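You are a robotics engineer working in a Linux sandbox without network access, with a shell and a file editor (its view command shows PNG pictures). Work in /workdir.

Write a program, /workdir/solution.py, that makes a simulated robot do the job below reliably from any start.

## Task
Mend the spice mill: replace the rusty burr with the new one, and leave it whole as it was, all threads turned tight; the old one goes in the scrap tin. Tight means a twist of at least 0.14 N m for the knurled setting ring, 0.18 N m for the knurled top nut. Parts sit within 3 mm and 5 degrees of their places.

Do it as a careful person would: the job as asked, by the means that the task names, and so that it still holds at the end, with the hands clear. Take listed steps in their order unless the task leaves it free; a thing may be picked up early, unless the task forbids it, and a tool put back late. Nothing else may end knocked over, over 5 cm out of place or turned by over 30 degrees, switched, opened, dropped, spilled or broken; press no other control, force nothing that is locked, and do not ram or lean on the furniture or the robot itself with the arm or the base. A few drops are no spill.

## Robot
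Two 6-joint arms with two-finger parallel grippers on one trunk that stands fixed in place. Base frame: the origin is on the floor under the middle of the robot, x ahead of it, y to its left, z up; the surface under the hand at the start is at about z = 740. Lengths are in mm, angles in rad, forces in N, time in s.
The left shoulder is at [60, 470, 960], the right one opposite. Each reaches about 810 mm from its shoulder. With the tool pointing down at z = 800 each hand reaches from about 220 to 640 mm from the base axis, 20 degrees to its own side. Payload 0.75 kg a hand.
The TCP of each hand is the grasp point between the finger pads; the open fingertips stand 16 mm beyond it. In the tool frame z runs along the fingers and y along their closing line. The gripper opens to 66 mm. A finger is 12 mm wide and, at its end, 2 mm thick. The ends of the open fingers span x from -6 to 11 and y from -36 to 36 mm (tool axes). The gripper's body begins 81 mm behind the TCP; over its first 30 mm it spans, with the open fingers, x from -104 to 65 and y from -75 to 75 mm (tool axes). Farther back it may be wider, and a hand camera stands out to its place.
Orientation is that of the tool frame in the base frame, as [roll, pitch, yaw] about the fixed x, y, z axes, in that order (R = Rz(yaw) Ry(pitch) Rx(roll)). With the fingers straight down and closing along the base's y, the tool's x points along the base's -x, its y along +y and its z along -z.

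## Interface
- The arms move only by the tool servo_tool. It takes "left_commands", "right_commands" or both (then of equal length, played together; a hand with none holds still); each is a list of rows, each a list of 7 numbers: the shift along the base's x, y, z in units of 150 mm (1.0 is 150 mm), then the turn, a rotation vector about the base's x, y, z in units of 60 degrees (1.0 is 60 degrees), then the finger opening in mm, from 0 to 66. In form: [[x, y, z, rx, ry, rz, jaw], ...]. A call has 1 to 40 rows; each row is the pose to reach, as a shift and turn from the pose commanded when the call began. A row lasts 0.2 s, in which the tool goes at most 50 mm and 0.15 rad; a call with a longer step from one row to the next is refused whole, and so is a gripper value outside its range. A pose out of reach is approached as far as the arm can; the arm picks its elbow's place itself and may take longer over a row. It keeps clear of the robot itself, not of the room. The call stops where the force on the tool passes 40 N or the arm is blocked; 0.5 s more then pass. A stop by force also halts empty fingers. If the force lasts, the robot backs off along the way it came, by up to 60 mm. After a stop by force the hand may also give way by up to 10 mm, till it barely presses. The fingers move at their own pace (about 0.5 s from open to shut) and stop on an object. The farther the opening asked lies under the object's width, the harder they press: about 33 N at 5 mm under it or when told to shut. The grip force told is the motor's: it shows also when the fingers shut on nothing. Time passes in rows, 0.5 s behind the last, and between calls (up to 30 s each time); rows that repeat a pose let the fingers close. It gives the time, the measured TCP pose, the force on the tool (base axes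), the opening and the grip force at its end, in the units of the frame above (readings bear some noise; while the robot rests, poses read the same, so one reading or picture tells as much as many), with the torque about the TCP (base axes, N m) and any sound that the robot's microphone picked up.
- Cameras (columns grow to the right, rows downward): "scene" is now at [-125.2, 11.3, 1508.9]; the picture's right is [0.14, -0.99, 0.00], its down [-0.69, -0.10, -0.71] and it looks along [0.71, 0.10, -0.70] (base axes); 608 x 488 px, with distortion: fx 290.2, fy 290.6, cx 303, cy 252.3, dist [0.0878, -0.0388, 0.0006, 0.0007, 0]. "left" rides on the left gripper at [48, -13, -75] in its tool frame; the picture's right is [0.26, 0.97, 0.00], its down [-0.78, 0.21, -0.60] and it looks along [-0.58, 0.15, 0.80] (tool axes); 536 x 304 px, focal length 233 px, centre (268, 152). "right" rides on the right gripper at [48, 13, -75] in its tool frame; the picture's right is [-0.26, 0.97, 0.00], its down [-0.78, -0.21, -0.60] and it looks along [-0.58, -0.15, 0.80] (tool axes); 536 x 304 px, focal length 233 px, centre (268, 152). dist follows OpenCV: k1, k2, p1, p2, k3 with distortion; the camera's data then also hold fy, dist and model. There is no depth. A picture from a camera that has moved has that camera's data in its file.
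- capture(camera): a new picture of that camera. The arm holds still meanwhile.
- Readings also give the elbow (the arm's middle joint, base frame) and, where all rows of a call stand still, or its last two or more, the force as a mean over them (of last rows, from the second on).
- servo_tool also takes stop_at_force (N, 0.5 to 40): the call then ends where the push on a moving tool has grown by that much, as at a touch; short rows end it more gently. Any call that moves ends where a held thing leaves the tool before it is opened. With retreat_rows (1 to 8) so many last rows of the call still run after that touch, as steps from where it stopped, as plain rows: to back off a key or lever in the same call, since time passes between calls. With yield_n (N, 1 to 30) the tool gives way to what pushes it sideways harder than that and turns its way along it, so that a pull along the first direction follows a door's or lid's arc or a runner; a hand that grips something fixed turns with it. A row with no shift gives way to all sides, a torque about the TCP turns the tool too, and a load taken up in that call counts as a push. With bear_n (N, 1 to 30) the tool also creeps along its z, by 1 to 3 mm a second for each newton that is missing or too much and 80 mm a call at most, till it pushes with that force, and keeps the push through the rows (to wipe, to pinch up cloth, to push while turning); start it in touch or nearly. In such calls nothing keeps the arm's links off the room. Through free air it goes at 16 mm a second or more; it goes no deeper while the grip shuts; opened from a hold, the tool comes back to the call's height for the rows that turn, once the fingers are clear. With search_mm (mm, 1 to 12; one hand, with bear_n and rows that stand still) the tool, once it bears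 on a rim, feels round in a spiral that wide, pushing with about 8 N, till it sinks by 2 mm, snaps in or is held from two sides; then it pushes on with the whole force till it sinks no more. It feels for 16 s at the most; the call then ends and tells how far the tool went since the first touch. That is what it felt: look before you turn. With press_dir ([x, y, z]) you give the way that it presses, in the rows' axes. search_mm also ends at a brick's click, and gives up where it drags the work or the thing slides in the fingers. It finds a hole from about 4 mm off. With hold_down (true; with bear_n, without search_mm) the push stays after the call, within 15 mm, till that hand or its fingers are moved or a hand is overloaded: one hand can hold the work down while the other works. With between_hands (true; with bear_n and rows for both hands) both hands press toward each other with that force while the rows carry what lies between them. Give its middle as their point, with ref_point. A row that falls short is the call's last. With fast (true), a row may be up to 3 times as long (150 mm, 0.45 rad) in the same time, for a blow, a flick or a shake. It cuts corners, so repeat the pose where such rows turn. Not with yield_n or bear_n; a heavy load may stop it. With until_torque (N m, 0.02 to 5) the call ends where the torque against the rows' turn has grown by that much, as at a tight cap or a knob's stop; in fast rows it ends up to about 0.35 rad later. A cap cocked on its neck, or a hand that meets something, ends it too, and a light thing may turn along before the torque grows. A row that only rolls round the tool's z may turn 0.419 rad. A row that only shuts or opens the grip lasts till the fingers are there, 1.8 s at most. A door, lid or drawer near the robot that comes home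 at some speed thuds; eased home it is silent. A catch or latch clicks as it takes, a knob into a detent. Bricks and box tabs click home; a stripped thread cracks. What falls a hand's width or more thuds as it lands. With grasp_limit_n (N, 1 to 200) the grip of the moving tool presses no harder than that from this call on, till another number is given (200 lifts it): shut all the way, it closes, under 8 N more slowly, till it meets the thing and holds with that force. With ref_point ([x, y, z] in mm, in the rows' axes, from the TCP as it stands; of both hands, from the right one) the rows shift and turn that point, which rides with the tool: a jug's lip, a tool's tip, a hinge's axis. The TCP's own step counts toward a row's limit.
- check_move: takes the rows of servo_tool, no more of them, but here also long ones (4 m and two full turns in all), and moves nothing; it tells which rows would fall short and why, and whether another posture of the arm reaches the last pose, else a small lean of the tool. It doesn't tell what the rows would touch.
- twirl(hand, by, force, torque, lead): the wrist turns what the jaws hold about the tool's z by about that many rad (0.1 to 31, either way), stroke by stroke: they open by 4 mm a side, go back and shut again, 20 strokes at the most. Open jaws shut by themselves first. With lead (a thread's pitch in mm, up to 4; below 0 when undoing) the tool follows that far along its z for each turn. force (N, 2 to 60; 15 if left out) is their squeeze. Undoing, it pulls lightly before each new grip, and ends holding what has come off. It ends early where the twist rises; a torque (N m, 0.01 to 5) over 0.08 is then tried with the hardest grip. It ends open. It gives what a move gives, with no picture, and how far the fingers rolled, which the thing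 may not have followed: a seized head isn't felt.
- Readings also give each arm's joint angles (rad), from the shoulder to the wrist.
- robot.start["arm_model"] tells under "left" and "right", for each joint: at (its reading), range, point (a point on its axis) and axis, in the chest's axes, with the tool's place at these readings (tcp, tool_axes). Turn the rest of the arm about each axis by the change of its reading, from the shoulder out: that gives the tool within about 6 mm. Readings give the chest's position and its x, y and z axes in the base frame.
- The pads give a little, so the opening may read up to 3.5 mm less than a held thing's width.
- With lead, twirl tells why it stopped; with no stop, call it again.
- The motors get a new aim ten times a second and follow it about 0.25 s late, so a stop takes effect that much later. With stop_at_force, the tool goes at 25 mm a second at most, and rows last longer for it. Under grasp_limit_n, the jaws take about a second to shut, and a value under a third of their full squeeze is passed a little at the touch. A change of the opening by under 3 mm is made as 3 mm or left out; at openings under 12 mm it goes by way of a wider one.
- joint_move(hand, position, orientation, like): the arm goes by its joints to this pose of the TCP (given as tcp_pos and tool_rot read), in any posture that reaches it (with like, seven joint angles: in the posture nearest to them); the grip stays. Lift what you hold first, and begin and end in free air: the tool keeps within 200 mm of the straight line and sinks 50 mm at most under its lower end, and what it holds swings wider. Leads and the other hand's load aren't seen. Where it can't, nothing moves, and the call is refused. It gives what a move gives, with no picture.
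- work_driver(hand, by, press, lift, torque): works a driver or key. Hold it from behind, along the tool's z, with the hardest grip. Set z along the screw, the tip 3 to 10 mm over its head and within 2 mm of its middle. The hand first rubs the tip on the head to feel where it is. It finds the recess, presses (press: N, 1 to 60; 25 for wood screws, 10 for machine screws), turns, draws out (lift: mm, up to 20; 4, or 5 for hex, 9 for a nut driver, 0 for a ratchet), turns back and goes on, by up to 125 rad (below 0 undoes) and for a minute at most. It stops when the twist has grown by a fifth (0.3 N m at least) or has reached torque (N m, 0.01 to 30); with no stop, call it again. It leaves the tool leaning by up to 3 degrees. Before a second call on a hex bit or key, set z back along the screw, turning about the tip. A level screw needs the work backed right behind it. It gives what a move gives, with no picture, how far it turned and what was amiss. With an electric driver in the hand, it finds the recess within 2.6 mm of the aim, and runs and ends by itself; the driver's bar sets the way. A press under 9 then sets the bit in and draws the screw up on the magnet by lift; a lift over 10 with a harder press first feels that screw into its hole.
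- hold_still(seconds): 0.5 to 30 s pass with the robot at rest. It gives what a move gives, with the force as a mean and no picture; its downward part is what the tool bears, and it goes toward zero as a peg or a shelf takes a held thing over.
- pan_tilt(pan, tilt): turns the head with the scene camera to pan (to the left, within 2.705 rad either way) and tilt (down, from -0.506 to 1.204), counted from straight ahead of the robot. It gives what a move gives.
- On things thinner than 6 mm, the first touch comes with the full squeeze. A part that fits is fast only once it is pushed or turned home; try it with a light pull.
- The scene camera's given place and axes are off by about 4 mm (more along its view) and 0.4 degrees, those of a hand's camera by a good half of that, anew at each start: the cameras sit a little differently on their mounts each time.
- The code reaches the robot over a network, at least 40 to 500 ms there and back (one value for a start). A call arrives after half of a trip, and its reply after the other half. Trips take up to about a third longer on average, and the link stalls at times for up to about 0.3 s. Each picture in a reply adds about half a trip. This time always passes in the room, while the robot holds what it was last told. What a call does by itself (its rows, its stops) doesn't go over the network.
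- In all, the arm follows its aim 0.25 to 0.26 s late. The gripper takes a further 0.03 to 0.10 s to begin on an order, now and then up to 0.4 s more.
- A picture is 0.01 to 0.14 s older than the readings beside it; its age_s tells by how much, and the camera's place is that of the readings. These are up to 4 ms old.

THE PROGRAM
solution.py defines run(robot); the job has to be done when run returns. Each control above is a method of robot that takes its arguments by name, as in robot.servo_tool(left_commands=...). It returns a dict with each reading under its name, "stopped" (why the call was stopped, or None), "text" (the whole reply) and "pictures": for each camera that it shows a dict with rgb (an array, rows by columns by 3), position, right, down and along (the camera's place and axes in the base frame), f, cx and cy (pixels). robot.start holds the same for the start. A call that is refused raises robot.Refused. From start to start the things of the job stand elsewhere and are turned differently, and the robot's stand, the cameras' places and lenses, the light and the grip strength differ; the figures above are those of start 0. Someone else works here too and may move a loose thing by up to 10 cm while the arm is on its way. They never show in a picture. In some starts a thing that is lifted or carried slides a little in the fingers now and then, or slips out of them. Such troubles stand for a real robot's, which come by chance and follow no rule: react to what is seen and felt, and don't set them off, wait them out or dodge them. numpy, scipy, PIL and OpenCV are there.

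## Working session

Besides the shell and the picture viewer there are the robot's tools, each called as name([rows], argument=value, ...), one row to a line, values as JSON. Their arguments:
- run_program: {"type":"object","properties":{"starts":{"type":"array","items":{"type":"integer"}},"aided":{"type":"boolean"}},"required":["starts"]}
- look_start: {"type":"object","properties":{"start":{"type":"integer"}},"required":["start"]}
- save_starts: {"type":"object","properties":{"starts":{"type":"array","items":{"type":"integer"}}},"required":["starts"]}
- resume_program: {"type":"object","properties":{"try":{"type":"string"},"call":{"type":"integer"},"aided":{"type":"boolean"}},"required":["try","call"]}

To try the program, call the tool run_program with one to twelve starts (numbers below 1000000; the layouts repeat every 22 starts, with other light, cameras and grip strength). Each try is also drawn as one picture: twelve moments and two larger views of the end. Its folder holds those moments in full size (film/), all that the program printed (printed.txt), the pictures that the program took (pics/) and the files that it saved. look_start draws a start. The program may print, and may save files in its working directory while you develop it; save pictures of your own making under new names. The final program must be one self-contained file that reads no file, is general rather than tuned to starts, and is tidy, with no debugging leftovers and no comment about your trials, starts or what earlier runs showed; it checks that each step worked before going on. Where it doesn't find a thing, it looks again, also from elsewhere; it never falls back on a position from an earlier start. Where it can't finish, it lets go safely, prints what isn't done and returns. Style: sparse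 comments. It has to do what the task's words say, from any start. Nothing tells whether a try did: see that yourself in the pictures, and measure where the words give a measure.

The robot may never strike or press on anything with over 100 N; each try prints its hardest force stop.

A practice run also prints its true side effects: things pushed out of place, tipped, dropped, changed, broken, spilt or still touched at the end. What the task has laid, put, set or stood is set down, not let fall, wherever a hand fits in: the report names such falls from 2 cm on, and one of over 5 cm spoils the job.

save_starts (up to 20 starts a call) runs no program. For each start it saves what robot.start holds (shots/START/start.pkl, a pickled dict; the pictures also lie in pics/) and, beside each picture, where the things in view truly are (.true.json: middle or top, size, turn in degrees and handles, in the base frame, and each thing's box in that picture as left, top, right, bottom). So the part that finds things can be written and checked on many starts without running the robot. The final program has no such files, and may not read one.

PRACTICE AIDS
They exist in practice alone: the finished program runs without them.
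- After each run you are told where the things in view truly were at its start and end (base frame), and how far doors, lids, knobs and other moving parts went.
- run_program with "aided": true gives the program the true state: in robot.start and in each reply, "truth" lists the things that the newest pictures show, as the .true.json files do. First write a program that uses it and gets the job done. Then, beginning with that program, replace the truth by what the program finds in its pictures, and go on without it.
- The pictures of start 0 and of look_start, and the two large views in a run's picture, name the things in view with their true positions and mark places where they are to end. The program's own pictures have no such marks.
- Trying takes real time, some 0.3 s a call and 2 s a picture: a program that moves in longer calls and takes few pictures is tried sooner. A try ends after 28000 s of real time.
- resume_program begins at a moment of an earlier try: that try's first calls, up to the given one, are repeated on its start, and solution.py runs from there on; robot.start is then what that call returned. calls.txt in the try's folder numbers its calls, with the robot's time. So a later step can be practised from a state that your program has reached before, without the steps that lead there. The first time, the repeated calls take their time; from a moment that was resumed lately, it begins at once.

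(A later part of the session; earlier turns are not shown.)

```bash
cd /workdir/src; awk '{n=substr($1,2)+0} n>=300' ../runs/041_start52/out.txt | cut -c1-220 | head -90; ls ../runs/041_start52/ | head -60
```

```text
#302 562s located hopper [379.6 440.7 740.0] yaw -79.3 tilt 0.0 TRUE#302 [380.0, 437.0] foot 740.0 yaw -80.0 tilt 0 
#302 562s == step 7 take off the rusty burr wall 846
#308 571s located mill [526.1 171.1 740.0] yaw -108.0 tilt 0.0 TRUE#308 [523.0, 166.0] foot 740.0 yaw -109.0 tilt 0 rel 
#311 576s inspected [526.1 171.1 740.0] yaw -108.9 tilt 0.0  match 0.89 TRUE#311 [523.0, 166.0] foot 740.0 yaw -109.0 tilt 0 rel 
#322 593s spot rusty burr [385.0 105.0 740.0] yaw -122.7 tilt 0.0
#323 596s > heard: thud
#323 596s > stopped in row 5 (left hand): the held thing left the tool; the commanded pose is now the measured one
#324 597s PRINT Trying to take off the rusty burr: the rusty burr left the fingers.
#324 597s == step 7 take off the rusty burr wall 886
#333 614s recognise True rusty burr* TRUE#333 [342.0, 126.0] foot 721.0 yaw -163.0 tilt 111
#333 614s hand search rusty burr* [342.8 145.6 740.0] yaw 99.1 tilt 0.0 TRUE#333 [342.0, 126.0] foot 721.0 yaw -163.0 tilt 111
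#333 614s FOUND rusty burr on table TRUE#333 [342.0, 126.0] foot 721.0 yaw -163.0 tilt 111
#333 614s == step 8 put the rusty burr in the scrap tin wall 913
#337 626s scene scrap tin [608.6 -134.2 740.0] yaw -104.4 tilt 0.0 TRUE#337 [606.0, -135.0] foot 0 yaw -103.0 tilt None
#342 636s located scrap tin [609.4 -132.5 740.0] yaw -103.4 tilt 0.0 TRUE#342 [606.0, -135.0] foot 740.0 yaw -103.0 tilt 0 
#345 641s FOUND shift left rusty burr* take [342. 151. 762.] [ 0.11 -0.71 -0.7 ] put [291.  45. 758.] [ 0.56  0.32 -0.76]
#349 652s NOT sighted rusty burr like 0.39
#366 685s recognise True rusty burr* TRUE#366 [353.0, 71.0] foot 721.0 yaw -100.0 tilt 111
#366 685s hand search rusty burr* [349.4 66.7 740.0] yaw -147.4 tilt 0.0 TRUE#366 [353.0, 71.0] foot 721.0 yaw -100.0 tilt 111
#369 696s PRINT Trying to put the rusty burr in the scrap tin: the hand cannot get at the rusty burr.
#369 696s == step 8 put the rusty burr in the scrap tin wall 1004
#373 701s scene scrap tin [608.4 -134.3 740.0] yaw -104.7 tilt 0.0 TRUE#373 [606.0, -135.0] foot 0 yaw -103.0 tilt None
#378 710s located scrap tin [608.9 -133.3 740.0] yaw -103.5 tilt 0.0 TRUE#378 [606.0, -135.0] foot 740.0 yaw -103.0 tilt 0 
#381 716s FOUND shift right rusty burr* take [341.  61. 757.] [ 0.54  0.35 -0.76] put [ 433. -275.  762.] [-0.37  0.69 -0.62]
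#384 726s > right hand out of reach, approached as far as the arm can: row 7 (row 7: the arm would meet the robot's body; short by 8.0 mm and 0.0 rad)
#387 728s > right hand out of reach, approached as far as the arm can: row 2 (row 2: the arm would meet the robot's body; short by 6.0 mm and 0.0 rad)
#389 730s > right hand out of reach, approached as far as the arm can: row 1 (row 1: the arm would meet the robot's body; short by 30.0 mm and 0.0 rad)
#391 732s > right hand out of reach, approached as far as the arm can: row 1 (row 1: the arm would meet the robot's body; short by 31.0 mm and 0.0 rad)
#393 734s > right hand out of reach, approached as far as the arm can: row 1 (row 1: the arm would meet the robot's body; short by 31.0 mm and 0.0 rad)
#395 736s > right hand out of reach, approached as far as the arm can: row 1 (row 1: the arm would meet the robot's body; short by 30.0 mm and 0.0 rad)
#397 738s > right hand out of reach, approached as far as the arm can: row 1 (row 1: the arm would meet the robot's body; short by 31.0 mm and 0.0 rad)
#399 740s > right hand out of reach, approached as far as the arm can: row 1 (row 1: the arm would meet the robot's body; short by 31.0 mm and 0.0 rad)
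#403 745s > right hand out of reach, approached as far as the arm can: row 1 (row 1: the arm would meet the robot's body; short by 7.0 mm and 0.0 rad)
#413 764s recognise True rusty burr* TRUE#413 [353.0, 71.0] foot 721.0 yaw -100.0 tilt 111
#413 764s hand search rusty burr* [345.1 67.7 740.0] yaw -150.0 tilt 0.0 TRUE#413 [353.0, 71.0] foot 721.0 yaw -100.0 tilt 111
#416 774s FOUND shift right rusty burr* take [336.  63. 757.] [ 0.56  0.32 -0.76] put [ 433. -275.  762.] [-0.37  0.69 -0.62]
#419 784s > right hand out of reach, approached as far as the arm can: row 7 (row 7: the arm would meet the robot's body; short by 9.0 mm and 0.0 rad)
#422 787s > right hand out of reach, approached as far as the arm can: row 2 (row 2: the arm would meet the robot's body; short by 9.0 mm and 0.0 rad)
#424 789s > right hand out of reach, approached as far as the arm can: row 1 (row 1: the arm would meet the robot's body; short by 34.0 mm and 0.017 rad)
#426 791s > right hand out of reach, approached as far as the arm can: row 1 (row 1: the arm would meet the robot's body; short by 32.0 mm and 0.017 rad)
#428 793s > right hand out of reach, approached as far as the arm can: row 1 (row 1: the arm would meet the robot's body; short by 32.0 mm and 0.0 rad)
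#430 795s > right hand out of reach, approached as far as the arm can: row 1 (row 1: the arm would meet the robot's body; short by 33.0 mm and 0.017 rad)
#432 797s > right hand out of reach, approached as far as the arm can: row 1 (row 1: the arm would meet the robot's body; short by 33.0 mm and 0.0 rad)
#434 799s > right hand out of reach, approached as far as the arm can: row 1 (row 1: the arm would meet the robot's body; short by 32.0 mm and 0.017 rad)
#438 803s > right hand out of reach, approached as far as the arm can: row 1 (row 1: the arm would meet the robot's body; short by 18.0 mm and 0.017 rad)
#447 821s recognise True rusty burr* TRUE#447 [353.0, 71.0] foot 721.0 yaw -100.0 tilt 111
#447 821s hand search rusty burr* [344.8 67.3 740.0] yaw -149.5 tilt 0.0 TRUE#447 [353.0, 71.0] foot 721.0 yaw -100.0 tilt 111
#450 832s FOUND shift right rusty burr* take [336.  62. 757.] [ 0.56  0.33 -0.76] put [ 433. -275.  762.] [-0.37  0.69 -0.62]
#453 842s > right hand out of reach, approached as far as the arm can: row 7 (row 7: the arm would meet the robot's body; short by 9.0 mm and 0.0 rad)
#456 845s > right hand out of reach, approached as far as the arm can: row 2 (row 2: the arm would meet the robot's body; short by 9.0 mm and 0.0 rad)
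#458 847s > right hand out of reach, approached as far as the arm can: row 1 (row 1: the arm would meet the robot's body; short by 35.0 mm and 0.0 rad)
#460 849s > right hand out of reach, approached as far as the arm can: row 1 (row 1: the arm would meet the robot's body; short by 32.0 mm and 0.0 rad)
#462 851s > right hand out of reach, approached as far as the arm can: row 1 (row 1: the arm would meet the robot's body; short by 32.0 mm and 0.0 rad)
#464 853s > right hand out of reach, approached as far as the arm can: row 1 (row 1: the arm would meet the robot's body; short by 31.0 mm and 0.0 rad)
#466 855s > right hand out of reach, approached as far as the arm can: row 1 (row 1: the arm would meet the robot's body; short by 32.0 mm and 0.0 rad)
#468 857s > right hand out of reach, approached as far as the arm can: row 1 (row 1: the arm would meet the robot's body; short by 34.0 mm and 0.0 rad)
#472 862s > right hand out of reach, approached as far as the arm can: row 1 (row 1: the arm would meet the robot's body; short by 11.0 mm and 0.017 rad)
#482 882s recognise True rusty burr* TRUE#482 [353.0, 71.0] foot 721.0 yaw -100.0 tilt 111
#482 882s hand search rusty burr* [343.8 67.7 740.0] yaw -149.3 tilt 0.0 TRUE#482 [353.0, 71.0] foot 721.0 yaw -100.0 tilt 111
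#485 893s FOUND shift right rusty burr* take [335.  63. 757.] [ 0.55  0.33 -0.76] put [ 433. -275.  762.] [-0.37  0.69 -0.62]
#488 903s > right hand out of reach, approached as far as the arm can: row 7 (row 7: the arm would meet the robot's body; short by 8.0 mm and 0.0 rad)
#491 906s > right hand out of reach, approached as far as the arm can: row 2 (row 2: the arm would meet the robot's body; short by 10.0 mm and 0.0 rad)
#493 908s > right hand out of reach, approached as far as the arm can: row 1 (row 1: the arm would meet the robot's body; short by 33.0 mm and 0.0 rad)
#495 910s > right hand out of reach, approached as far as the arm can: row 1 (row 1: the arm would meet the robot's body; short by 32.0 mm and 0.0 rad)
#497 912s > right hand out of reach, approached as far as the arm can: row 1 (row 1: the arm would meet the robot's body; short by 34.0 mm and 0.0 rad)
#499 914s > right hand out of reach, approached as far as the arm can: row 1 (row 1: the arm would meet the robot's body; short by 33.0 mm and 0.0 rad)
#501 916s > right hand out of reach, approached as far as the arm can: row 1 (row 1: the arm would meet the robot's body; short by 32.0 mm and 0.0 rad)
#503 918s > right hand out of reach, approached as far as the arm can: row 1 (row 1: the arm would meet the robot's body; short by 33.0 mm and 0.0 rad)
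#507 922s > right hand out of reach, approached as far as the arm can: row 1 (row 1: the arm would meet the robot's body; short by 14.0 mm and 0.017 rad)
#517 941s recognise True rusty burr* TRUE#517 [353.0, 71.0] foot 721.0 yaw -100.0 tilt 111
#517 941s hand search rusty burr* [343.0 68.2 740.0] yaw -149.9 tilt 0.0 TRUE#517 [353.0, 71.0] foot 721.0 yaw -100.0 tilt 111
#520 952s FOUND shift right rusty burr* take [334.  63. 757.] [ 0.56  0.32 -0.76] put [ 433. -275.  762.] [-0.37  0.69 -0.62]
#523 962s > right hand out of reach, approached as far as the arm can: row 7 (row 7: the arm would meet the robot's body; short by 7.0 mm and 0.0 rad)
#526 964s > right hand out of reach, approached as far as the arm can: row 2 (row 2: the arm would meet the robot's body; short by 11.0 mm and 0.0 rad)
#528 966s > right hand out of reach, approached as far as the arm can: row 1 (row 1: the arm would meet the robot's body; short by 32.0 mm and 0.0 rad)
#530 968s > right hand out of reach, approached as far as the arm can: row 1 (row 1: the arm would meet the robot's body; short by 32.0 mm and 0.017 rad)
#532 970s > right hand out of reach, approached as far as the arm can: row 1 (row 1: the arm would meet the robot's body; short by 32.0 mm and 0.0 rad)
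#534 972s > right hand out of reach, approached as far as the arm can: row 1 (row 1: the arm would meet the robot's body; short by 33.0 mm and 0.017 rad)
#536 974s > right hand out of reach, approached as far as the arm can: row 1 (row 1: the arm would meet the robot's body; short by 34.0 mm and 0.017 rad)
#538 976s > right hand out of reach, approached as far as the arm can: row 1 (row 1: the arm would meet the robot's body; short by 32.0 mm and 0.017 rad)
#542 981s > right hand out of reach, approached as far as the arm can: row 1 (row 1: the arm would meet the robot's body; short by 11.0 mm and 0.017 rad)
#552 1000s recognise True rusty burr* TRUE#552 [353.0, 71.0] foot 721.0 yaw -100.0 tilt 111
#552 1000s hand search rusty burr* [342.2 69.1 740.0] yaw -150.0 tilt 0.0 TRUE#552 [353.0, 71.0] foot 721.0 yaw -100.0 tilt 111
#552 1000s PRINT Trying to put the rusty burr in the scrap tin: the rusty burr lies badly.
#552 1000s == step 8 put the rusty burr in the scrap tin wall 1323
#558 1013s scene scrap tin [608.3 -134.3 740.0] yaw -104.8 tilt 0.0 TRUE#558 [606.0, -135.0] foot 0 yaw -103.0 tilt None
#563 1023s located scrap tin [606.9 -132.1 740.0] yaw -103.5 tilt 0.0 TRUE#563 [606.0, -135.0] foot 740.0 yaw -103.0 tilt 0 
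#566 1028s FOUND shift right rusty burr* take [333.  64. 757.] [ 0.56  0.32 -0.76] put [ 433. -275.  762.] [-0.37  0.69 -0.62]
#569 1038s > right hand out of reach, approached as far as the arm can: row 6 (row 6: the arm would meet the robot's body; short by 6.0 mm and 0.0 rad)
#572 1041s > right hand out of reach, approached as far as the arm can: row 2 (row 2: the arm would meet the robot's body; short by 11.0 mm and 0.0 rad)
calls.txt
film
film.png
fits.pkl
log.txt
moves.pkl
out.txt
pics
printed.txt
snap_0000_step00.pkl
snap_0008_step01.pkl
snap_0042_step02.pkl
snap_0078_step03.pkl
snap_0174_grip.pkl
snap_0181_step04.pkl
snap_0205_grip.pkl
snap_0211_step05.pkl
snap_0266_grip.pkl
snap_0272_step06.pkl
snap_0296_grip.pkl
snap_0302_step07.pkl
snap_0324_fail07.pkl
snap_0333_step08.pkl
snap_0369_fail08.pkl
snap_0552_fail08.pkl
snap_0636_fail08.pkl
snap_0820_fail08.pkl
snap_1006_fail08.pkl
snap_1020_fail08.pkl
snap_1204_fail08.pkl
snap_1441_fail08.pkl
solution.py
```

```bash
cd /workdir/src; awk '{n=substr($1,2)+0} n>=525' ../runs/041_start49/out.txt | cut -c1-220 | head -50; echo; awk '{n=substr($1,2)+0} n>=325 && n<=470' ../runs/041_start51/out.txt | cut -c1-220 | head -70
```

```text
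#531 948s > stopped in row 6 (left hand): the held thing left the tool; the commanded pose is now the measured one
#532 949s PRINT Trying to fit the crank: the crank left the fingers.
#532 949s == step 14 fit the crank wall 1375
#543 969s recognise True crank TRUE#543 [563.0, 313.0] foot 740.0 yaw -22.0 tilt 0
#543 969s hand search crank [605.1 304.9 740.0] yaw -20.8 tilt 0.0 TRUE#543 [563.0, 313.0] foot 740.0 yaw -22.0 tilt 0
#543 969s FOUND crank on table TRUE#543 [563.0, 313.0] foot 740.0 yaw -22.0 tilt 0
#547 985s located crank [604.3 304.7 740.0] yaw -20.5 tilt 0.0 TRUE#547 [563.0, 313.0] foot 740.0 yaw -22.0 tilt 0 
#555 997s > stopped in row 6 (left hand): the held thing left the tool; the commanded pose is now the measured one
#556 998s PRINT Trying to fit the crank: the crank left the fingers.
#556 998s == step 14 fit the crank wall 1438
#567 1019s recognise True crank** TRUE#567 [613.0, 314.0] foot 740.0 yaw -7.0 tilt 90
#567 1019s hand search crank** [660.6 321.4 740.0] yaw 83.5 tilt 0.0 TRUE#567 [613.0, 314.0] foot 740.0 yaw -7.0 tilt 90
#567 1019s FOUND crank on table TRUE#567 [613.0, 314.0] foot 740.0 yaw -7.0 tilt 90
#569 1035s PRINT Trying to fit the crank: the hand cannot get at the crank.
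#569 1035s == step 14 fit the crank wall 1486
#571 1037s PRINT Trying to fit the crank: the hand cannot get at the crank.
#571 1037s == step 14 fit the crank wall 1488
#573 1040s PRINT Trying to fit the crank: the hand cannot get at the crank.
#573 1040s == step 14 fit the crank wall 1491
#575 1042s PRINT Trying to fit the crank: the hand cannot get at the crank.
#575 1042s == step 14 fit the crank wall 1493
#577 1044s PRINT Trying to fit the crank: the hand cannot get at the crank.
#577 1044s == step 14 fit the crank wall 1496
#579 1046s PRINT Trying to fit the crank: the hand cannot get at the crank.
#583 1051s PRINT Not done: fit the crank; fit the top nut; set the crank straight.
#583 1051s end, wall 1502

#325 680s located scrap tin [607.7 -178.8 740.0] yaw -111.3 tilt 0.0 TRUE#325 [598.0, -180.0] foot 740.0 yaw -112.0 tilt 0 
#331 692s located rusty burr [304.7 143.7 740.0] yaw -93.8 tilt 0.0 TRUE#331 [298.0, 139.0] foot 740.0 yaw -75.0 tilt 0 
#343 712s PRINT Trying to put the rusty burr in the scrap tin: the fingers missed the rusty burr.
#343 712s == step 8 put the rusty burr in the scrap tin wall 990
#349 725s scene scrap tin [605.4 -180.4 740.0] yaw -113.4 tilt 0.0 TRUE#349 [598.0, -180.0] foot 0 yaw -112.0 tilt None
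#354 737s located scrap tin [606.0 -180.5 740.0] yaw -112.2 tilt 0.0 TRUE#354 [598.0, -180.0] foot 740.0 yaw -112.0 tilt 0 
#360 748s located rusty burr [304.4 145.8 740.0] yaw -93.8 tilt 0.0 TRUE#360 [298.0, 141.0] foot 740.0 yaw -73.0 tilt 0 
#365 762s spot rusty burr [606.0 -180.5 744.0] yaw -112.2 tilt 0.0
#368 768s grip rusty burr shift [-2.49 -1.   -1.51] turn [-0.26  0.74  0.  ] now [604.3 -184.2 764.8] yaw -134.3 tilt 1.5 TRUE#368 [597.0, -182.0] foot 761.0 yaw -116.0 tilt 1
#373 776s located rusty burr [606.8 -182.0 744.0] yaw -134.5 tilt 0.0 TRUE#373 [599.0, -180.0] foot 744.0 yaw -117.0 tilt 0 
#375 779s located scrap tin [605.8 -180.8 740.0] yaw -112.4 tilt 0.0 TRUE#375 [599.0, -180.0] foot 740.0 yaw -112.0 tilt 0 
#375 779s == step 9 fetch the new burr wall 1062
#379 787s located tray [427.2 -157.9 740.0] yaw -11.2 tilt 0.0 TRUE#379 [422.0, -157.0] foot 740.0 yaw -101.0 tilt 0 
#383 793s located new burr [426.3 -158.1 744.0] yaw -9.8 tilt 0.0 TRUE#383 [422.0, -157.0] foot 744.0 yaw -101.0 tilt 0 
#390 805s > stopped in row 5 (right hand): the held thing left the tool; the commanded pose is now the measured one
#391 807s PRINT Trying to fetch the new burr: the new burr left the fingers.
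#391 807s == step 9 fetch the new burr wall 1089
#401 822s recognise True new burr* TRUE#401 [420.0, -156.0] foot 744.0 yaw -108.0 tilt 0
#401 822s hand search new burr* [425.0 -150.9 744.0] yaw 17.6 tilt 0.0 TRUE#401 [420.0, -156.0] foot 744.0 yaw -108.0 tilt 0
#401 822s FOUND new burr on table TRUE#401 [420.0, -156.0] foot 744.0 yaw -108.0 tilt 0
#403 829s located tray [427.0 -158.6 740.0] yaw -11.6 tilt 0.0 TRUE#403 [422.0, -157.0] foot 740.0 yaw -101.0 tilt 0 
#406 834s FOUND shift right new burr* take [ 422. -152.  767.] [-0.1  -0.03 -1.  ] put [298. -88. 763.] [-0.08  0.05 -1.  ]
#410 844s NOT sighted new burr like 0.33
#412 849s > stopped in row 3 (right hand): the force on the tool passed its limit at 40 N (the readings are from after the stop); the commanded pose is now the measured one
#413 850s PRINT Trying to fetch the new burr: the right arm was stopped (stopped in row 3 (right hand): the force on the tool passed its limit at 40 N (the readings are from after the stop); the commanded pose is now the
#413 850s == step 9 fetch the new burr wall 1134
#419 861s located tray [426.8 -158.7 740.0] yaw -11.6 tilt 0.0 TRUE#419 [422.0, -157.0] foot 740.0 yaw -101.0 tilt 0 
#422 866s FOUND shift right new burr* take [ 422. -152.  767.] [-0.1  -0.03 -1.  ] put [298. -88. 763.] [-0.08  0.05 -1.  ]
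#428 882s > stopped in row 3 (right hand): the force on the tool passed its limit at 40 N (the readings are from after the stop); the commanded pose is now the measured one
#429 883s PRINT Trying to fetch the new burr: the right arm was stopped (stopped in row 3 (right hand): the force on the tool passed its limit at 40 N (the readings are from after the stop); the commanded pose is now the
#429 883s == step 9 fetch the new burr wall 1164
#435 894s located tray [428.9 -158.2 740.0] yaw -11.6 tilt 0.0 TRUE#435 [422.0, -157.0] foot 740.0 yaw -101.0 tilt 0 
#438 899s FOUND shift right new burr* take [ 415. -152.  767.] [-0.1  -0.03 -1.  ] put [ 364. -357.  763.] [-0.03  0.09 -1.  ]
#455 936s recognise True new burr* TRUE#455 [444.0, -146.0] foot 744.0 yaw -90.0 tilt 0
#455 936s hand search new burr* [450.8 -141.8 744.0] yaw 41.3 tilt 0.0 TRUE#455 [444.0, -146.0] foot 744.0 yaw -90.0 tilt 0
#457 946s PRINT Trying to fetch the new burr: the hand cannot get at the new burr.
#457 946s == step 9 fetch the new burr wall 1218
#462 952s located tray [434.6 -154.8 740.0] yaw -12.4 tilt 0.0 TRUE#462 [429.0, -153.0] foot 740.0 yaw -102.0 tilt 0 
#465 957s FOUND shift right new burr* take [ 455. -138.  766.] [-0.07 -0.07 -1.  ] put [ 358. -350.  763.] [ 0.04 -0.09 -1.  ]
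```

```bash
cd /workdir/src; grep capture ../runs/041_start52/calls.txt | awk '$1>=324 && $1<=370' | cut -c1-80; python vf.py 041_start52 330 350 60; cp ../tmp/m.png ../tmp/a.png; python vf.py 041_start51 397 402 60; cp ../tmp/m.png ../tmp/b.png; python vf.py 041_start49 563 568 130; cp ../tmp/m.png ../tmp/c.png
```

```text
328 601.6 s capture
330 610.4 s capture
333 614.0 s capture
337 626.1 s capture
340 633.3 s capture
342 636.0 s capture
345 641.4 s capture
349 651.9 s capture
360 671.6 s capture
363 682.2 s capture
366 685.6 s capture
369 696.3 s capture
```

View /workdir/tmp/a.png

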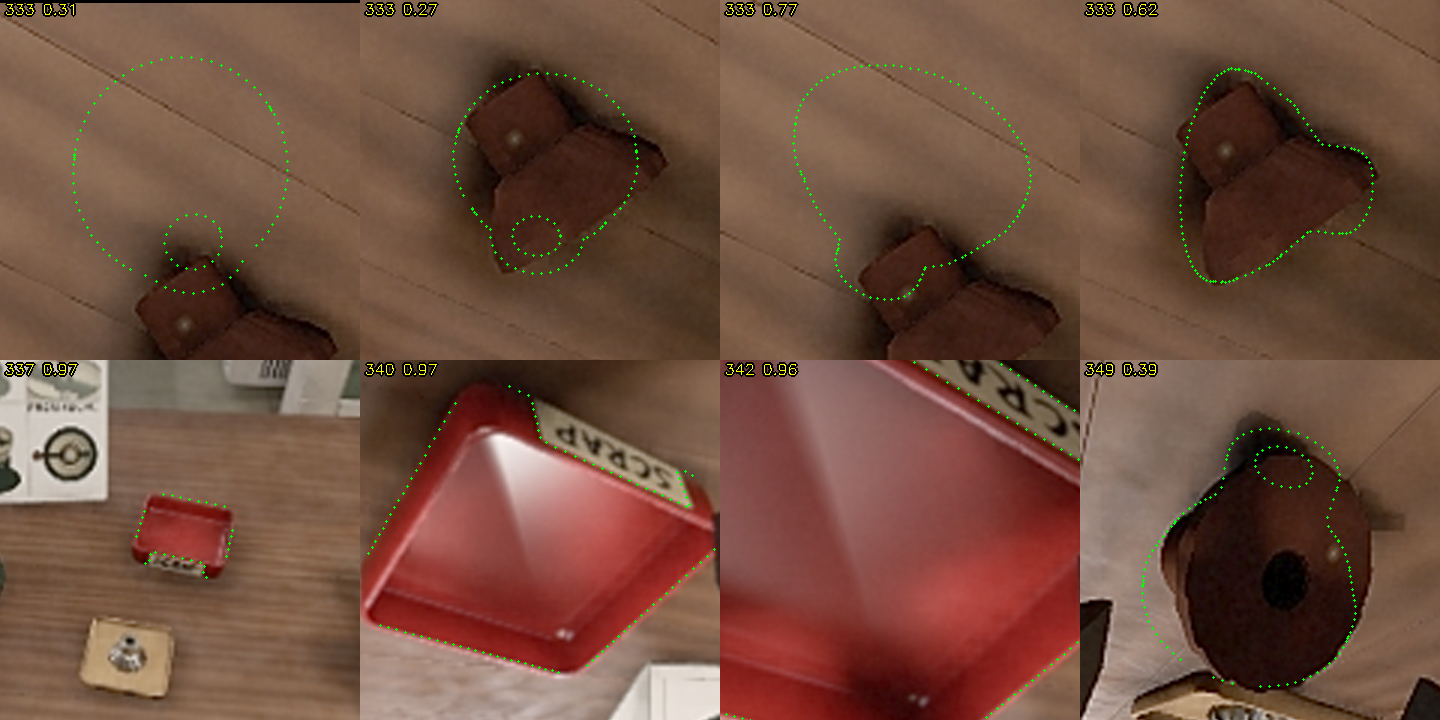

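View /workdir/tmp/b.png

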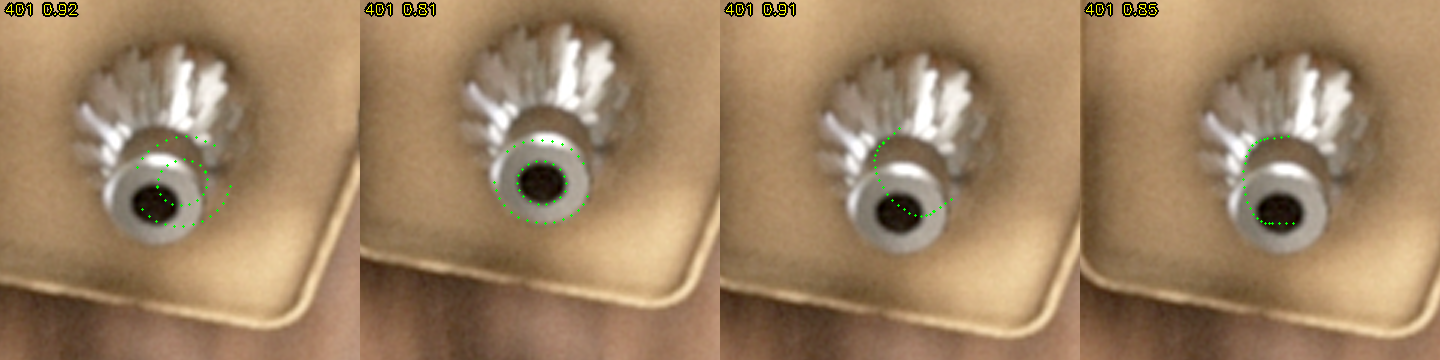

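View /workdir/tmp/c.png

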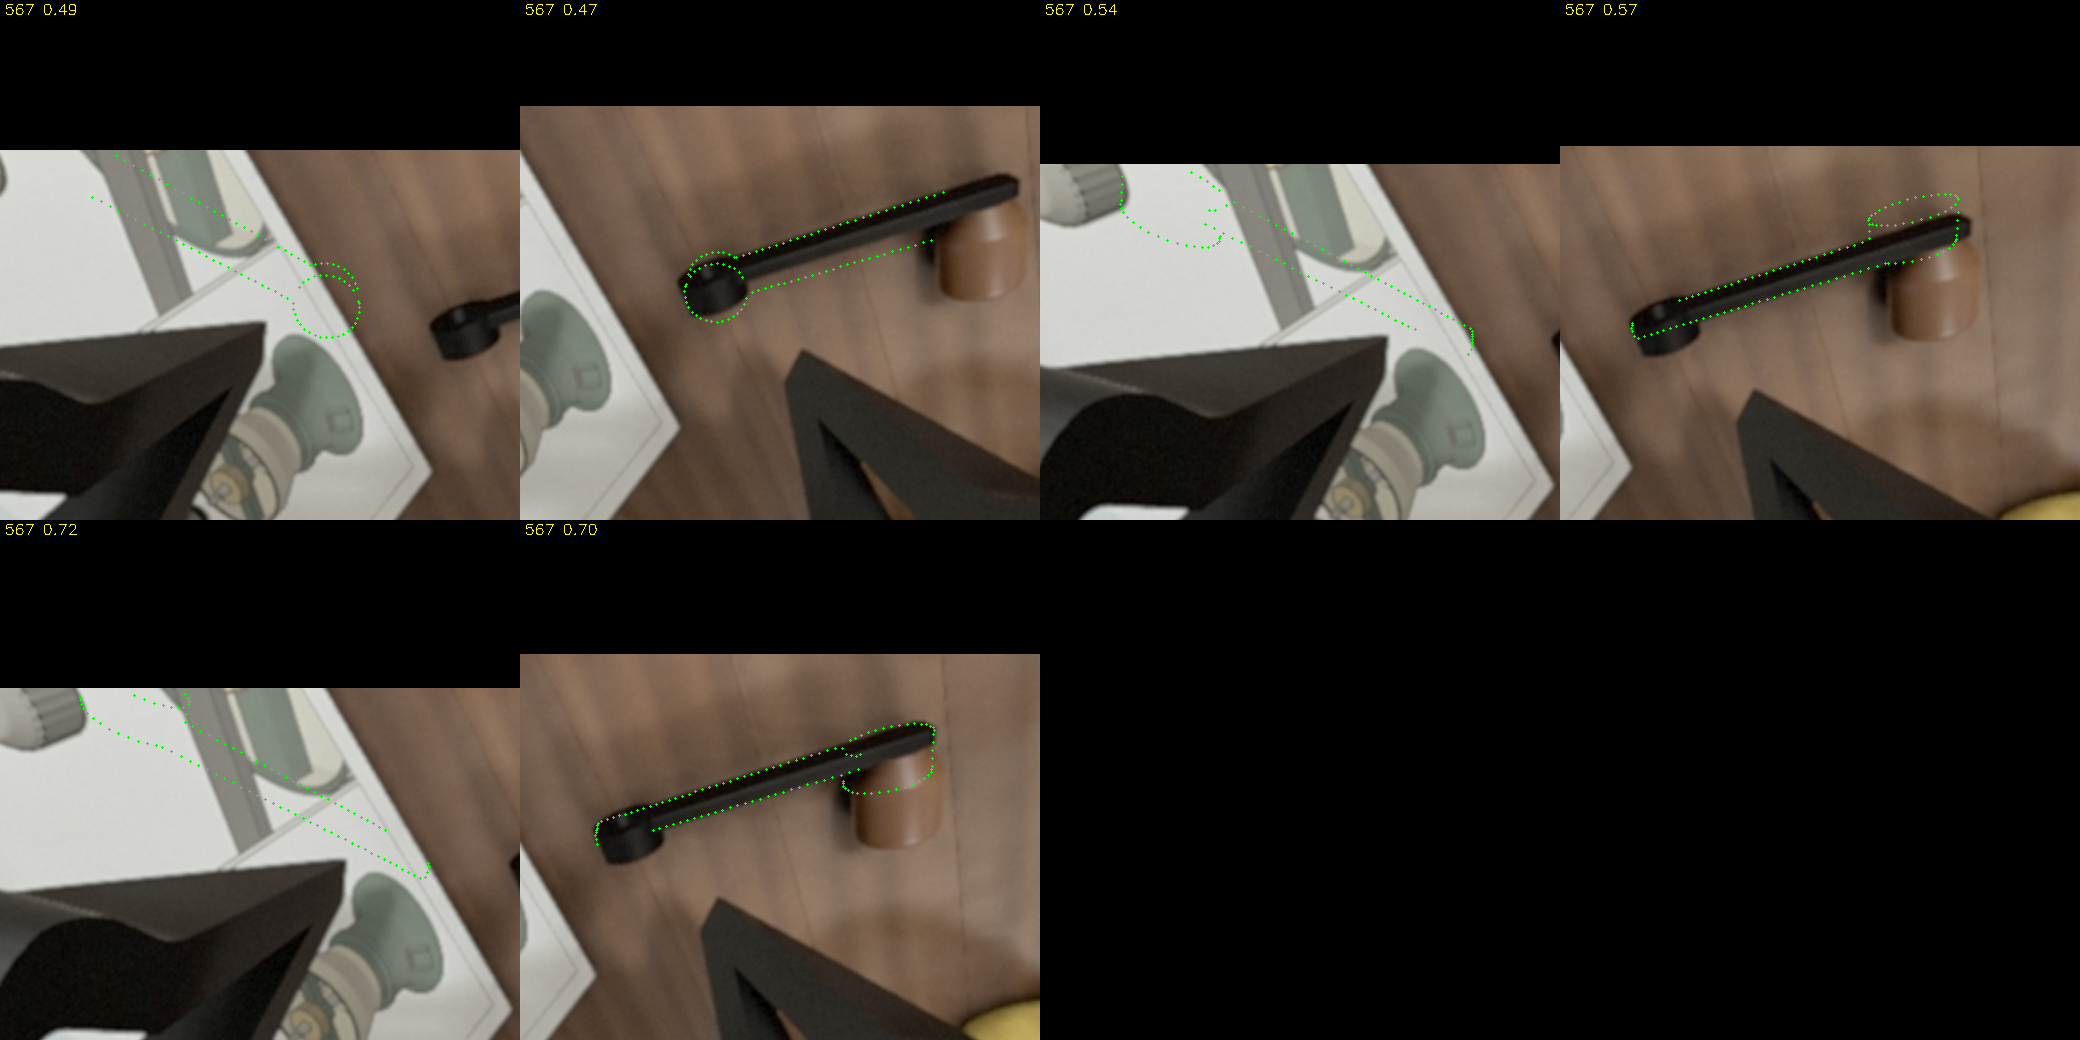

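```bash
cd /workdir/runs; for d in 02[5-9]_* 03*_* 04*_*; do [ -f $d/out.txt ] && grep -H -A6 "left the fingers" $d/out.txt | grep -E "left the fingers|recognise|FOUND .* on |hand search" | sed -E "s#/out.txt[-:]# #; s/PRINT Trying to //; s/tilt 0.0 //" | grep -v "hand search" | cut -c1-150; done | head -90
```

```text
027_start19 #560 975s fit the crank: the crank left the fingers.
027_start19 #568 990s FOUND crank on table TRUE#568 [329.0, 68.0] foot 740.0 yaw -144.0 tilt 0
027_start19 #588 1018s fit the crank: the crank left the fingers.
027_start19 #596 1033s FOUND crank on table TRUE#596 [326.0, 69.0] foot 740.0 yaw -147.0 tilt 0
027_start21 #445 763s fit the setting ring: the setting ring left the fingers.
027_start21 #475 805s FOUND setting ring on mill TRUE#475 [466.0, 80.0] foot 878.0 yaw 8.0 tilt 0
027_start23 #314 596s fetch the new burr: the new burr left the fingers.
027_start23 #322 606s FOUND new burr on table TRUE#322 [388.0, -67.0] foot 744.0 yaw -107.0 tilt 0
027_start23 #476 880s fit the crank: the crank left the fingers.
027_start23 #484 895s FOUND crank on table TRUE#484 [336.0, 270.0] foot 740.0 yaw -70.0 tilt 0
027_start23 #525 971s fit the top nut: the top nut left the fingers.
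027_start23 #531 980s FOUND top nut on table TRUE#531 [488.0, 265.0] foot 740.0 yaw 11.0 tilt 180
027_start23 #591 1116s fit the top nut: the top nut left the fingers.
027_start23 #599 1127s FOUND top nut on table TRUE#599 [393.0, 308.0] foot 740.0 yaw 22.0 tilt 180
027_start24 #161 284s take off the crank: the crank left the fingers.
027_start24 #169 298s FOUND crank on table TRUE#169 [453.0, 370.0] foot 740.0 yaw -33.0 tilt 0
027_start24 #438 705s fit the setting ring: the setting ring left the fingers.
027_start24 #447 715s FOUND setting ring on table TRUE#447 [422.0, 100.0] foot 740.0 yaw -113.0 tilt 0
027_start29 #134 249s take off the top nut: the top nut left the fingers.
027_start29 #148 268s FOUND top nut on table TRUE#148 [355.0, 99.0] foot 740.0 yaw 86.0 tilt 0
038_start30 #219 381s take off the top nut: the top nut left the fingers.
038_start30 #236 406s recognise False top nut TRUE#236 [500.0, 156.0] foot 824.0 yaw -21.0 tilt 144
038_start30 #248 433s recognise False top nut TRUE#248 [500.0, 156.0] foot 824.0 yaw -21.0 tilt 144
038_start35 #468 822s fit the new burr: the new burr left the fingers.
038_start35 #478 837s recognise True new burr TRUE#478 [339.0, 104.0] foot 740.0 yaw -121.0 tilt 0
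038_start35 #478 837s FOUND new burr on table TRUE#478 [339.0, 104.0] foot 740.0 yaw -121.0 tilt 0
038_start37 #374 638s fetch the new burr: the new burr left the fingers.
038_start37 #384 652s recognise True new burr TRUE#384 [496.0, -161.0] foot 744.0 yaw -82.0 tilt 0
038_start37 #384 652s FOUND new burr on table TRUE#384 [496.0, -161.0] foot 744.0 yaw -82.0 tilt 0
038_start37 #790 1317s set the crank straight: the top nut left the fingers.
038_start37 #799 1328s FOUND top nut on mill TRUE#799 [493.0, 121.0] foot 901.0 yaw 142.0 tilt 0
038_start37 #818 1360s set the crank straight: the top nut left the fingers.
038_start37 #829 1372s FOUND top nut on mill TRUE#829 [493.0, 121.0] foot 901.0 yaw 143.0 tilt 0
038_start40 #402 734s fit the new burr: the new burr left the fingers.
038_start40 #412 749s recognise True new burr TRUE#412 [375.0, 99.0] foot 740.0 yaw -71.0 tilt 0
038_start40 #412 749s FOUND new burr on table TRUE#412 [375.0, 99.0] foot 740.0 yaw -71.0 tilt 0
041_start49 #532 949s fit the crank: the crank left the fingers.
041_start49 #543 969s recognise True crank TRUE#543 [563.0, 313.0] foot 740.0 yaw -22.0 tilt 0
041_start49 #543 969s FOUND crank on table TRUE#543 [563.0, 313.0] foot 740.0 yaw -22.0 tilt 0
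041_start49 #556 998s fit the crank: the crank left the fingers.
041_start49 #567 1019s recognise True crank** TRUE#567 [613.0, 314.0] foot 740.0 yaw -7.0 tilt 90
041_start49 #567 1019s FOUND crank on table TRUE#567 [613.0, 314.0] foot 740.0 yaw -7.0 tilt 90
041_start51 #391 807s fetch the new burr: the new burr left the fingers.
041_start51 #401 822s recognise True new burr* TRUE#401 [420.0, -156.0] foot 744.0 yaw -108.0 tilt 0
041_start51 #401 822s FOUND new burr on table TRUE#401 [420.0, -156.0] foot 744.0 yaw -108.0 tilt 0
041_start51 #674 1372s fit the crank: the crank left the fingers.
041_start51 #686 1398s recognise True crank TRUE#686 [542.0, 130.0] foot 740.0 yaw -107.0 tilt 0
041_start51 #686 1398s FOUND crank on table TRUE#686 [542.0, 130.0] foot 740.0 yaw -107.0 tilt 0
041_start51 #724 1488s recognise True crank TRUE#724 [395.0, 398.0] foot 740.0 yaw -137.0 tilt 0
041_start52 #324 597s take off the rusty burr: the rusty burr left the fingers.
041_start52 #333 614s recognise True rusty burr* TRUE#333 [342.0, 126.0] foot 721.0 yaw -163.0 tilt 111
041_start52 #333 614s FOUND rusty burr on table TRUE#333 [342.0, 126.0] foot 721.0 yaw -163.0 tilt 111
041_start53 #287 524s take off the hopper: the hopper left the fingers.
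041_start53 #294 532s FOUND hopper on mill TRUE#294 [469.0, 117.0] foot 822.0 yaw -101.0 tilt 0
```

```bash
cd /workdir/src; cat _slips.py _w2.py _w3.py _w6.py devkit.py
```

```text
import glob,re,sys
for d in sorted(glob.glob('/workdir/runs/0[1-9][0-9]_start*')):
    if int(d.split('/')[-1][:3])<int(sys.argv[1]): continue
    try: L=[l for l in open(d+'/log.txt')]
    except: continue
    calls=[(i,l) for i,l in enumerate(L) if re.match(r'\d+ ',l)]
    for k,(i,l) in enumerate(calls):
        if 'left the tool' in l:
            f=lambda l: re.sub(r'\s+',' ',l).replace('[ ','[')
            g=lambda l: (re.search(r'^\d+ [\d.]+',l).group(0), re.search(r' [lr] (\d+)',l).group(1), re.search(r'p \[[^\]]*\]',f(l)).group(0))
            # find grip call
            j=k-1
            op=lambda l: float(re.search(r' o ([\d.]+)',l).group(1))
            side=l.split()[3]
            prev=[c for c in calls[:k] if c[1].split()[3]==side and 'servo' in c[1]]
            w=op(prev[-1][1]); j=len(prev)-1
            while j>0 and abs(op(prev[j-1][1])-w)<3: j-=1
            nxt=[x for x in L[i:i+80] if 'FOUND' in x or 'hand search' in x]
            print(d.split('/')[-1], 'grip',g(prev[j][1]), 'last',g(prev[-1][1])[2], 'slip',g(l), re.search(r'row (\d+)',l).group(0), 'thud' if 'thud' in l else '', re.sub(r'.*(search|FOUND)','',nxt[0].strip()).replace(' 740.0','')[:100] if nxt else '')
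from devkit import *
from bench import *
LENS=framed([48,-13,-75],[[0.26,0.97,0],[-0.78,0.21,-0.6],[-0.58,0.15,0.8]])
def mk(rgb,cam,f,c,jaw=66):
    p=Picture(dict(rgb=rgb,f=f,cx=c[0],cy=c[1],position=cam[:3,3],right=cam[:3,0],down=cam[:3,1],along=cam[:3,2]))
    for s in (1,-1): p.hide(apply(inv(LENS),(FINGER+(0,jaw/2,0))*(1,s,1)))
    return p
def bench(d):
    b=Bench.__new__(Bench); b.places={MILL:d['mill']}
    b.mounted={NEW_BURR:upright(0,0,70)}
    y=np.radians(d['body'])-yaw_of(d['mill'])
    for k,p in (('opper',HOPPER),('ring',RING),('crank',CRANK),('nut',NUT)):
        if k in d['rel']: b.mounted[p]=upright(0,0,p.seat,y)
    return b
data=pickle.load(open('/workdir/tmp/insp.pkl','rb'))
def turn_scan(b,part,pics,yaws):
    bars=[(Shape(boxes=part.shape.boxes),HERE)]
    S=np.zeros((len(pics),len(yaws)))
    for i,pic in enumerate(pics):
        mill=inv(pic.camera)@b.places[MILL]
        others=placed(b.model(MILL,without=part),mill)
        round_=Shape(); round_.bands=part.shape.bands
        others=others+[(round_,mill@upright(0,0,part.seat))]*(part is HOPPER)
        for j,y in enumerate(yaws):
            X,uv,normal,contrast=outline(pic,bars,mill@upright(0,0,part.seat,y),others)
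            if len(X): S[i,j]=likeness(pic.sample((uv+1.2*normal)[None])-pic.sample((uv-1.2*normal)[None]),contrast).sum()/(len(X)+10)
    return S
if __name__=='__main__':
  for d in data[int(sys.argv[1])::int(sys.argv[2])]:
    if 'opper' not in d['rel'] or not d['old']: continue
    b=bench(d); pics=[mk(*p[:4]) for p in d['pics']]
    out='%s %4d body %+.1f'%(d['run'],d['n'],d['body']-d['true'])
    for k,name,part in (('opper','hopper',HOPPER),('crank','crank',CRANK)):
        if name not in d['old']: continue
        true=wrap(np.radians(d['true']+d['rel'][k])-yaw_of(d['mill']),part.period)
        yaws=true+np.radians(np.arange(-8,8.1,1))
        S=turn_scan(b,part,pics,yaws)
        out+=' | %s old %+.1f '%(name,np.degrees(wrap(np.radians(d['old'][name])-true,part.period)))+' '.join('%+.0f(%.2f)'%(np.degrees(yaws[s.argmax()]-true),s.max()) for s in (*S,S.mean(0)))
    print(out)
import sys,glob,pickle,importlib.util,numpy as np
spec=importlib.util.spec_from_file_location('sol','/workdir/runs/038_start30/solution.py'); S=importlib.util.module_from_spec(spec); sys.modules['sol']=S; spec.loader.exec_module(S)
data=pickle.load(open('/workdir/tmp/insp.pkl','rb'))
for d in data:
    snaps=sorted(glob.glob('/workdir/runs/038_start%s/snap_*.pkl'%d['run']))
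    f=min((s for s in snaps if int(s.split('snap_')[1][:4])>70),key=lambda s:abs(int(s.split('snap_')[1][:4])-d['n']))
    n,job=S.U(open(f,'rb')).load(); arm=job.left
    cam=d['front'][1]; T=cam@S.inv(arm.mount)
    q=arm.solve(T,np.array([arm.bearing(T[:3,3])*arm.axes[0,2],0.4,1.3,0,1.4,arm.roll_of(T)]))
    d['front_cal']=arm.camera(q,arm.errors); d['dn']=n-d['n']
    for i,p in enumerate(d['pics']): pass
pickle.dump(data,open('/workdir/tmp/insp.pkl','wb'))
from vf import *
from _w2 import mk, Bench
from bench import *
run='/workdir/runs/038_start31'
F={f[0]:f for f in pickle.load(open(run+'/fits.pkl','rb'))}
b=Bench.__new__(Bench); b.mounted={p:upright(0,0,p.seat) for p in (NEW_BURR,HOPPER,RING,CRANK)}
class L: arms=[]
b.link=L
b.places={MILL:upright(467.6,113.4,740,np.radians(-98.6)),NUT:upright(391,310,740),TIN:upright(676,-152,740)}
ims=[]
for n,place in ((628,(391,310)),(637,(391,310)),(650,(391,310)),(661,(601,310))):
    p=load_pic(run,n); pic=mk(p.rgb,F[n][1],p.f,p.centre); place=upright(*place,740)
    b.hide_clutter(pic,NUT,place)
    for m in NUT.family:
        fit=b.spot(pic,m,place,150,(5,5,3,.02,.02,.2)); print(n,fit and (round(fit.score,2),(pic.camera@fit.pose)[:3,3]))
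    im=pic.rgb.copy(); im[pic.hidden>0]=im[pic.hidden>0]//2+np.uint8((0,0,100)); ims.append(label(show(im,S=1)[::-1,::-1],str(n)))
grid(ims,2)
import sys,glob,json,pickle,time
sys.path.insert(0,'/workdir/src')
from things import *
np.set_printoptions(precision=2,suppress=True,linewidth=180)
def show(rgb,ptsets=(),S=3,g=0.7):
    im=cv2.resize((255*(rgb[...,::-1]/255.)**g).astype(np.uint8),None,fx=S,fy=S,interpolation=cv2.INTER_CUBIC)
    cols=[(0,255,0),(255,0,255),(255,255,0),(0,0,255),(0,255,255),(255,128,0)]
    for i,P in enumerate(ptsets):
        for u in P:
            if np.all(np.abs(u)<5000): cv2.circle(im,(int((u[0]+.5)*S),int((u[1]+.5)*S)),1,cols[i%6],-1)
    return im
def crop(pic,ptsets,centre,half=100,S=4,g=0.7,flip=True):
    im=show(pic.rgb,ptsets,S,g); im=np.pad(im,((half*S,half*S),(half*S,half*S),(0,0)))
    c=(np.clip(centre,0,pic.size-1).astype(int)+half)*S
    im=im[c[1]-half*S:c[1]+half*S,c[0]-half*S:c[0]+half*S]
    return np.ascontiguousarray(im[::-1,::-1] if flip else im)
def grid(ims,cols,out='/workdir/tmp/m.png'):
    ims=list(ims); h=max(i.shape[0] for i in ims); w=max(i.shape[1] for i in ims)
    ims=[np.pad(i,((0,h-i.shape[0]),(0,w-i.shape[1]),(0,0))) for i in ims]
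    while len(ims)%cols: ims.append(ims[0]*0)
    cv2.imwrite(out,np.vstack([np.hstack(ims[i:i+cols]) for i in range(0,len(ims),cols)]))
def label(im,t):
    im=np.ascontiguousarray(im); cv2.putText(im,t,(4,14),0,0.5,(0,0,0),3); cv2.putText(im,t,(4,14),0,0.5,(0,255,255)); return im
def truth0(s):
    T={}
    for c in ['scene','left','right']:
        for th in json.load(open(f'/workdir/shots/{s%22}/pics/000_{c}.true.json'))['things']: T[th['name']]=th
    return T
```

```bash
cd /workdir/runs/041_start52; ls pics | tail -5; cat ../../shots/0/pics/000_scene.true.json | head -c 1800; echo; tail -30 printed.txt | cut -c1-200; ls /workdir/runs/041_start49/pics | wc -l; df -h /workdir | tail -1
```

```text
985_right.png
988_scene.json
988_scene.png
993_right.json
993_right.png
{"time_s": 0.0, "things": [{"name": "spice mill body", "centre": [511.0, 243.0, 826.0], "size": [132.0, 133.0, 172.0], "yaw": -152.0, "tilt": 0, "foot_top_z": [740.0, 912.0], "box": [240, 253, 280, 291]}, {"name": "new burr", "centre": [437.0, -10.0, 761.0], "size": [46.0, 46.0, 34.0], "yaw": -116.0, "tilt": 0, "foot_top_z": [744.0, 778.0], "box": [327, 292, 340, 308]}, {"name": "mill hopper", "centre": [512.0, 243.0, 850.0], "size": [104.0, 104.0, 56.0], "yaw": -152.0, "tilt": 0, "foot_top_z": [822.0, 878.0], "box": [240, 237, 274, 269]}, {"name": "mill crank", "centre": [547.0, 261.0, 907.0], "size": [103.0, 23.0, 33.0], "yaw": -152.0, "tilt": 0, "foot_top_z": [890.0, 923.0], "box": [245, 219, 260, 247]}, {"name": "knurled setting ring", "centre": [512.0, 243.0, 884.0], "size": [36.0, 36.0, 12.0], "yaw": -152.0, "tilt": 0, "foot_top_z": [878.0, 890.0], "box": [250, 242, 262, 251]}, {"name": "knurled top nut", "centre": [512.0, 243.0, 910.0], "size": [26.0, 26.0, 18.0], "yaw": -152.0, "tilt": 0, "foot_top_z":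 [901.0, 920.0], "box": [251, 236, 260, 245]}, {"name": "rusty burr", "centre": [512.0, 243.0, 827.0], "size": [46.0, 46.0, 34.0], "yaw": -152.0, "tilt": 0, "foot_top_z": [810.0, 844.0]}, {"name": "scrap tin", "top": [614.0, -81.0, 744.0], "size": [114.0, 104.0], "yaw": -111.0}, {"name": "spare part tray", "centre": [437.0, -10.0, 746.0], "size": [100.0, 100.0, 12.0], "yaw": -116.0, "tilt": 0, "foot_top_z": [740.0, 752.0], "box": [313, 284, 354, 319]}]}
#552 1000s PRINT Trying to put the rusty burr in the scrap tin: the rusty burr lies badly.
#566 1028s FOUND shift right rusty burr* take [333.  64. 757.] [ 0.56  0.32 -0.76] put [ 433. -275.  762.] [-0.37  0.69 -0.62]
#601 1087s FOUND shift right rusty burr* take [333.  63. 757.] [ 0.56  0.32 -0.76] put [ 433. -275.  762.] [-0.37  0.69 -0.62]
#636 1146s PRINT Trying to put the rusty burr in the scrap tin: the hand cannot get at the rusty burr.
#648 1166s FOUND shift right rusty burr* take [332.  63. 757.] [ 0.55  0.33 -0.76] put [ 433. -275.  762.] [-0.37  0.69 -0.62]
#683 1225s FOUND shift right rusty burr* take [333.  61. 757.] [ 0.55  0.33 -0.76] put [ 433. -275.  762.] [-0.37  0.69 -0.62]
#718 1284s FOUND shift right rusty burr* take [331.  64. 757.] [ 0.56  0.33 -0.76] put [ 433. -275.  762.] [-0.37  0.69 -0.62]
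#753 1342s FOUND shift right rusty burr* take [330.  64. 757.] [ 0.56  0.32 -0.76] put [ 433. -275.  762.] [-0.37  0.69 -0.62]
#788 1401s FOUND shift right rusty burr* take [329.  64. 757.] [ 0.56  0.33 -0.76] put [ 433. -275.  762.] [-0.37  0.69 -0.62]
#820 1449s PRINT Trying to put the rusty burr in the scrap tin: the rusty burr lies badly.
#834 1478s FOUND shift right rusty burr* take [329.  64. 757.] [ 0.55  0.34 -0.76] put [ 428. -275.  762.] [-0.38  0.69 -0.62]
#869 1537s FOUND shift right rusty burr* take [329.  64. 757.] [ 0.55  0.33 -0.76] put [ 428. -275.  762.] [-0.38  0.69 -0.62]
#904 1595s FOUND shift right rusty burr* take [328.  62. 757.] [ 0.56  0.32 -0.76] put [ 428. -275.  762.] [-0.38  0.69 -0.62]
#939 1654s FOUND shift right rusty burr* take [328.  61. 757.] [ 0.54  0.35 -0.76] put [ 428. -275.  762.] [-0.38  0.69 -0.62]
#974 1712s FOUND shift right rusty burr* take [327.  64. 757.] [ 0.55  0.34 -0.76] put [ 428. -275.  762.] [-0.38  0.69 -0.62]
#1006 1760s PRINT Trying to put the rusty burr in the scrap tin: the rusty burr lies badly.
#1020 1789s PRINT Trying to put the rusty burr in the scrap tin: the hand cannot get at the rusty burr.
#1032 1809s FOUND shift right rusty burr* take [326.  64. 757.] [ 0.55  0.34 -0.76] put [ 428. -275.  762.] [-0.38  0.69 -0.62]
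#1067 1868s FOUND shift right rusty burr* take [327.  60. 757.] [ 0.54  0.34 -0.76] put [ 428. -275.  762.] [-0.38  0.69 -0.62]
#1102 1927s FOUND shift right rusty burr* take [326.  62. 757.] [ 0.55  0.33 -0.76] put [ 428. -275.  762.] [-0.38  0.69 -0.62]
#1137 1986s FOUND shift right rusty burr* take [326.  59. 757.] [ 0.55  0.34 -0.76] put [ 428. -275.  762.] [-0.38  0.69 -0.62]
#1172 2045s FOUND shift right rusty burr* take [325.  60. 757.] [ 0.55  0.34 -0.76] put [ 428. -275.  762.] [-0.38  0.69 -0.62]
#1204 2093s PRINT Trying to put the rusty burr in the scrap tin: the rusty burr lies badly.
#1218 2122s FOUND shift right rusty burr* take [324.  63. 757.] [ 0.55  0.34 -0.76] put [ 428. -275.  762.] [-0.38  0.69 -0.62]
#1264 2209s FOUND shift right rusty burr* take [324.  60. 757.] [ 0.54  0.35 -0.76] put [ 428. -275.  762.] [-0.38  0.69 -0.62]
#1309 2294s FOUND shift right rusty burr* take [323.  62. 757.] [ 0.55  0.34 -0.76] put [ 428. -275.  762.] [-0.38  0.69 -0.62]
#1354 2380s FOUND shift right rusty burr* take [322.  62. 757.] [ 0.55  0.34 -0.76] put [ 428. -275.  762.] [-0.38  0.69 -0.62]
#1399 2467s FOUND shift right rusty burr* take [321.  62. 757.] [ 0.55  0.34 -0.76] put [ 428. -275.  762.] [-0.38  0.69 -0.62]
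#1441 2542s PRINT Trying to put the rusty burr in the scrap tin: the rusty burr lies badly.
#1447 2557s PRINT Not done: put the rusty burr in the scrap tin; fetch the new burr; fit the new burr; fit the hopper; set the hopper straight; fit the setting ring; fit the crank; fit the top nut; se
256
/dev/vda        252G  4.2G   78G   6% /
```

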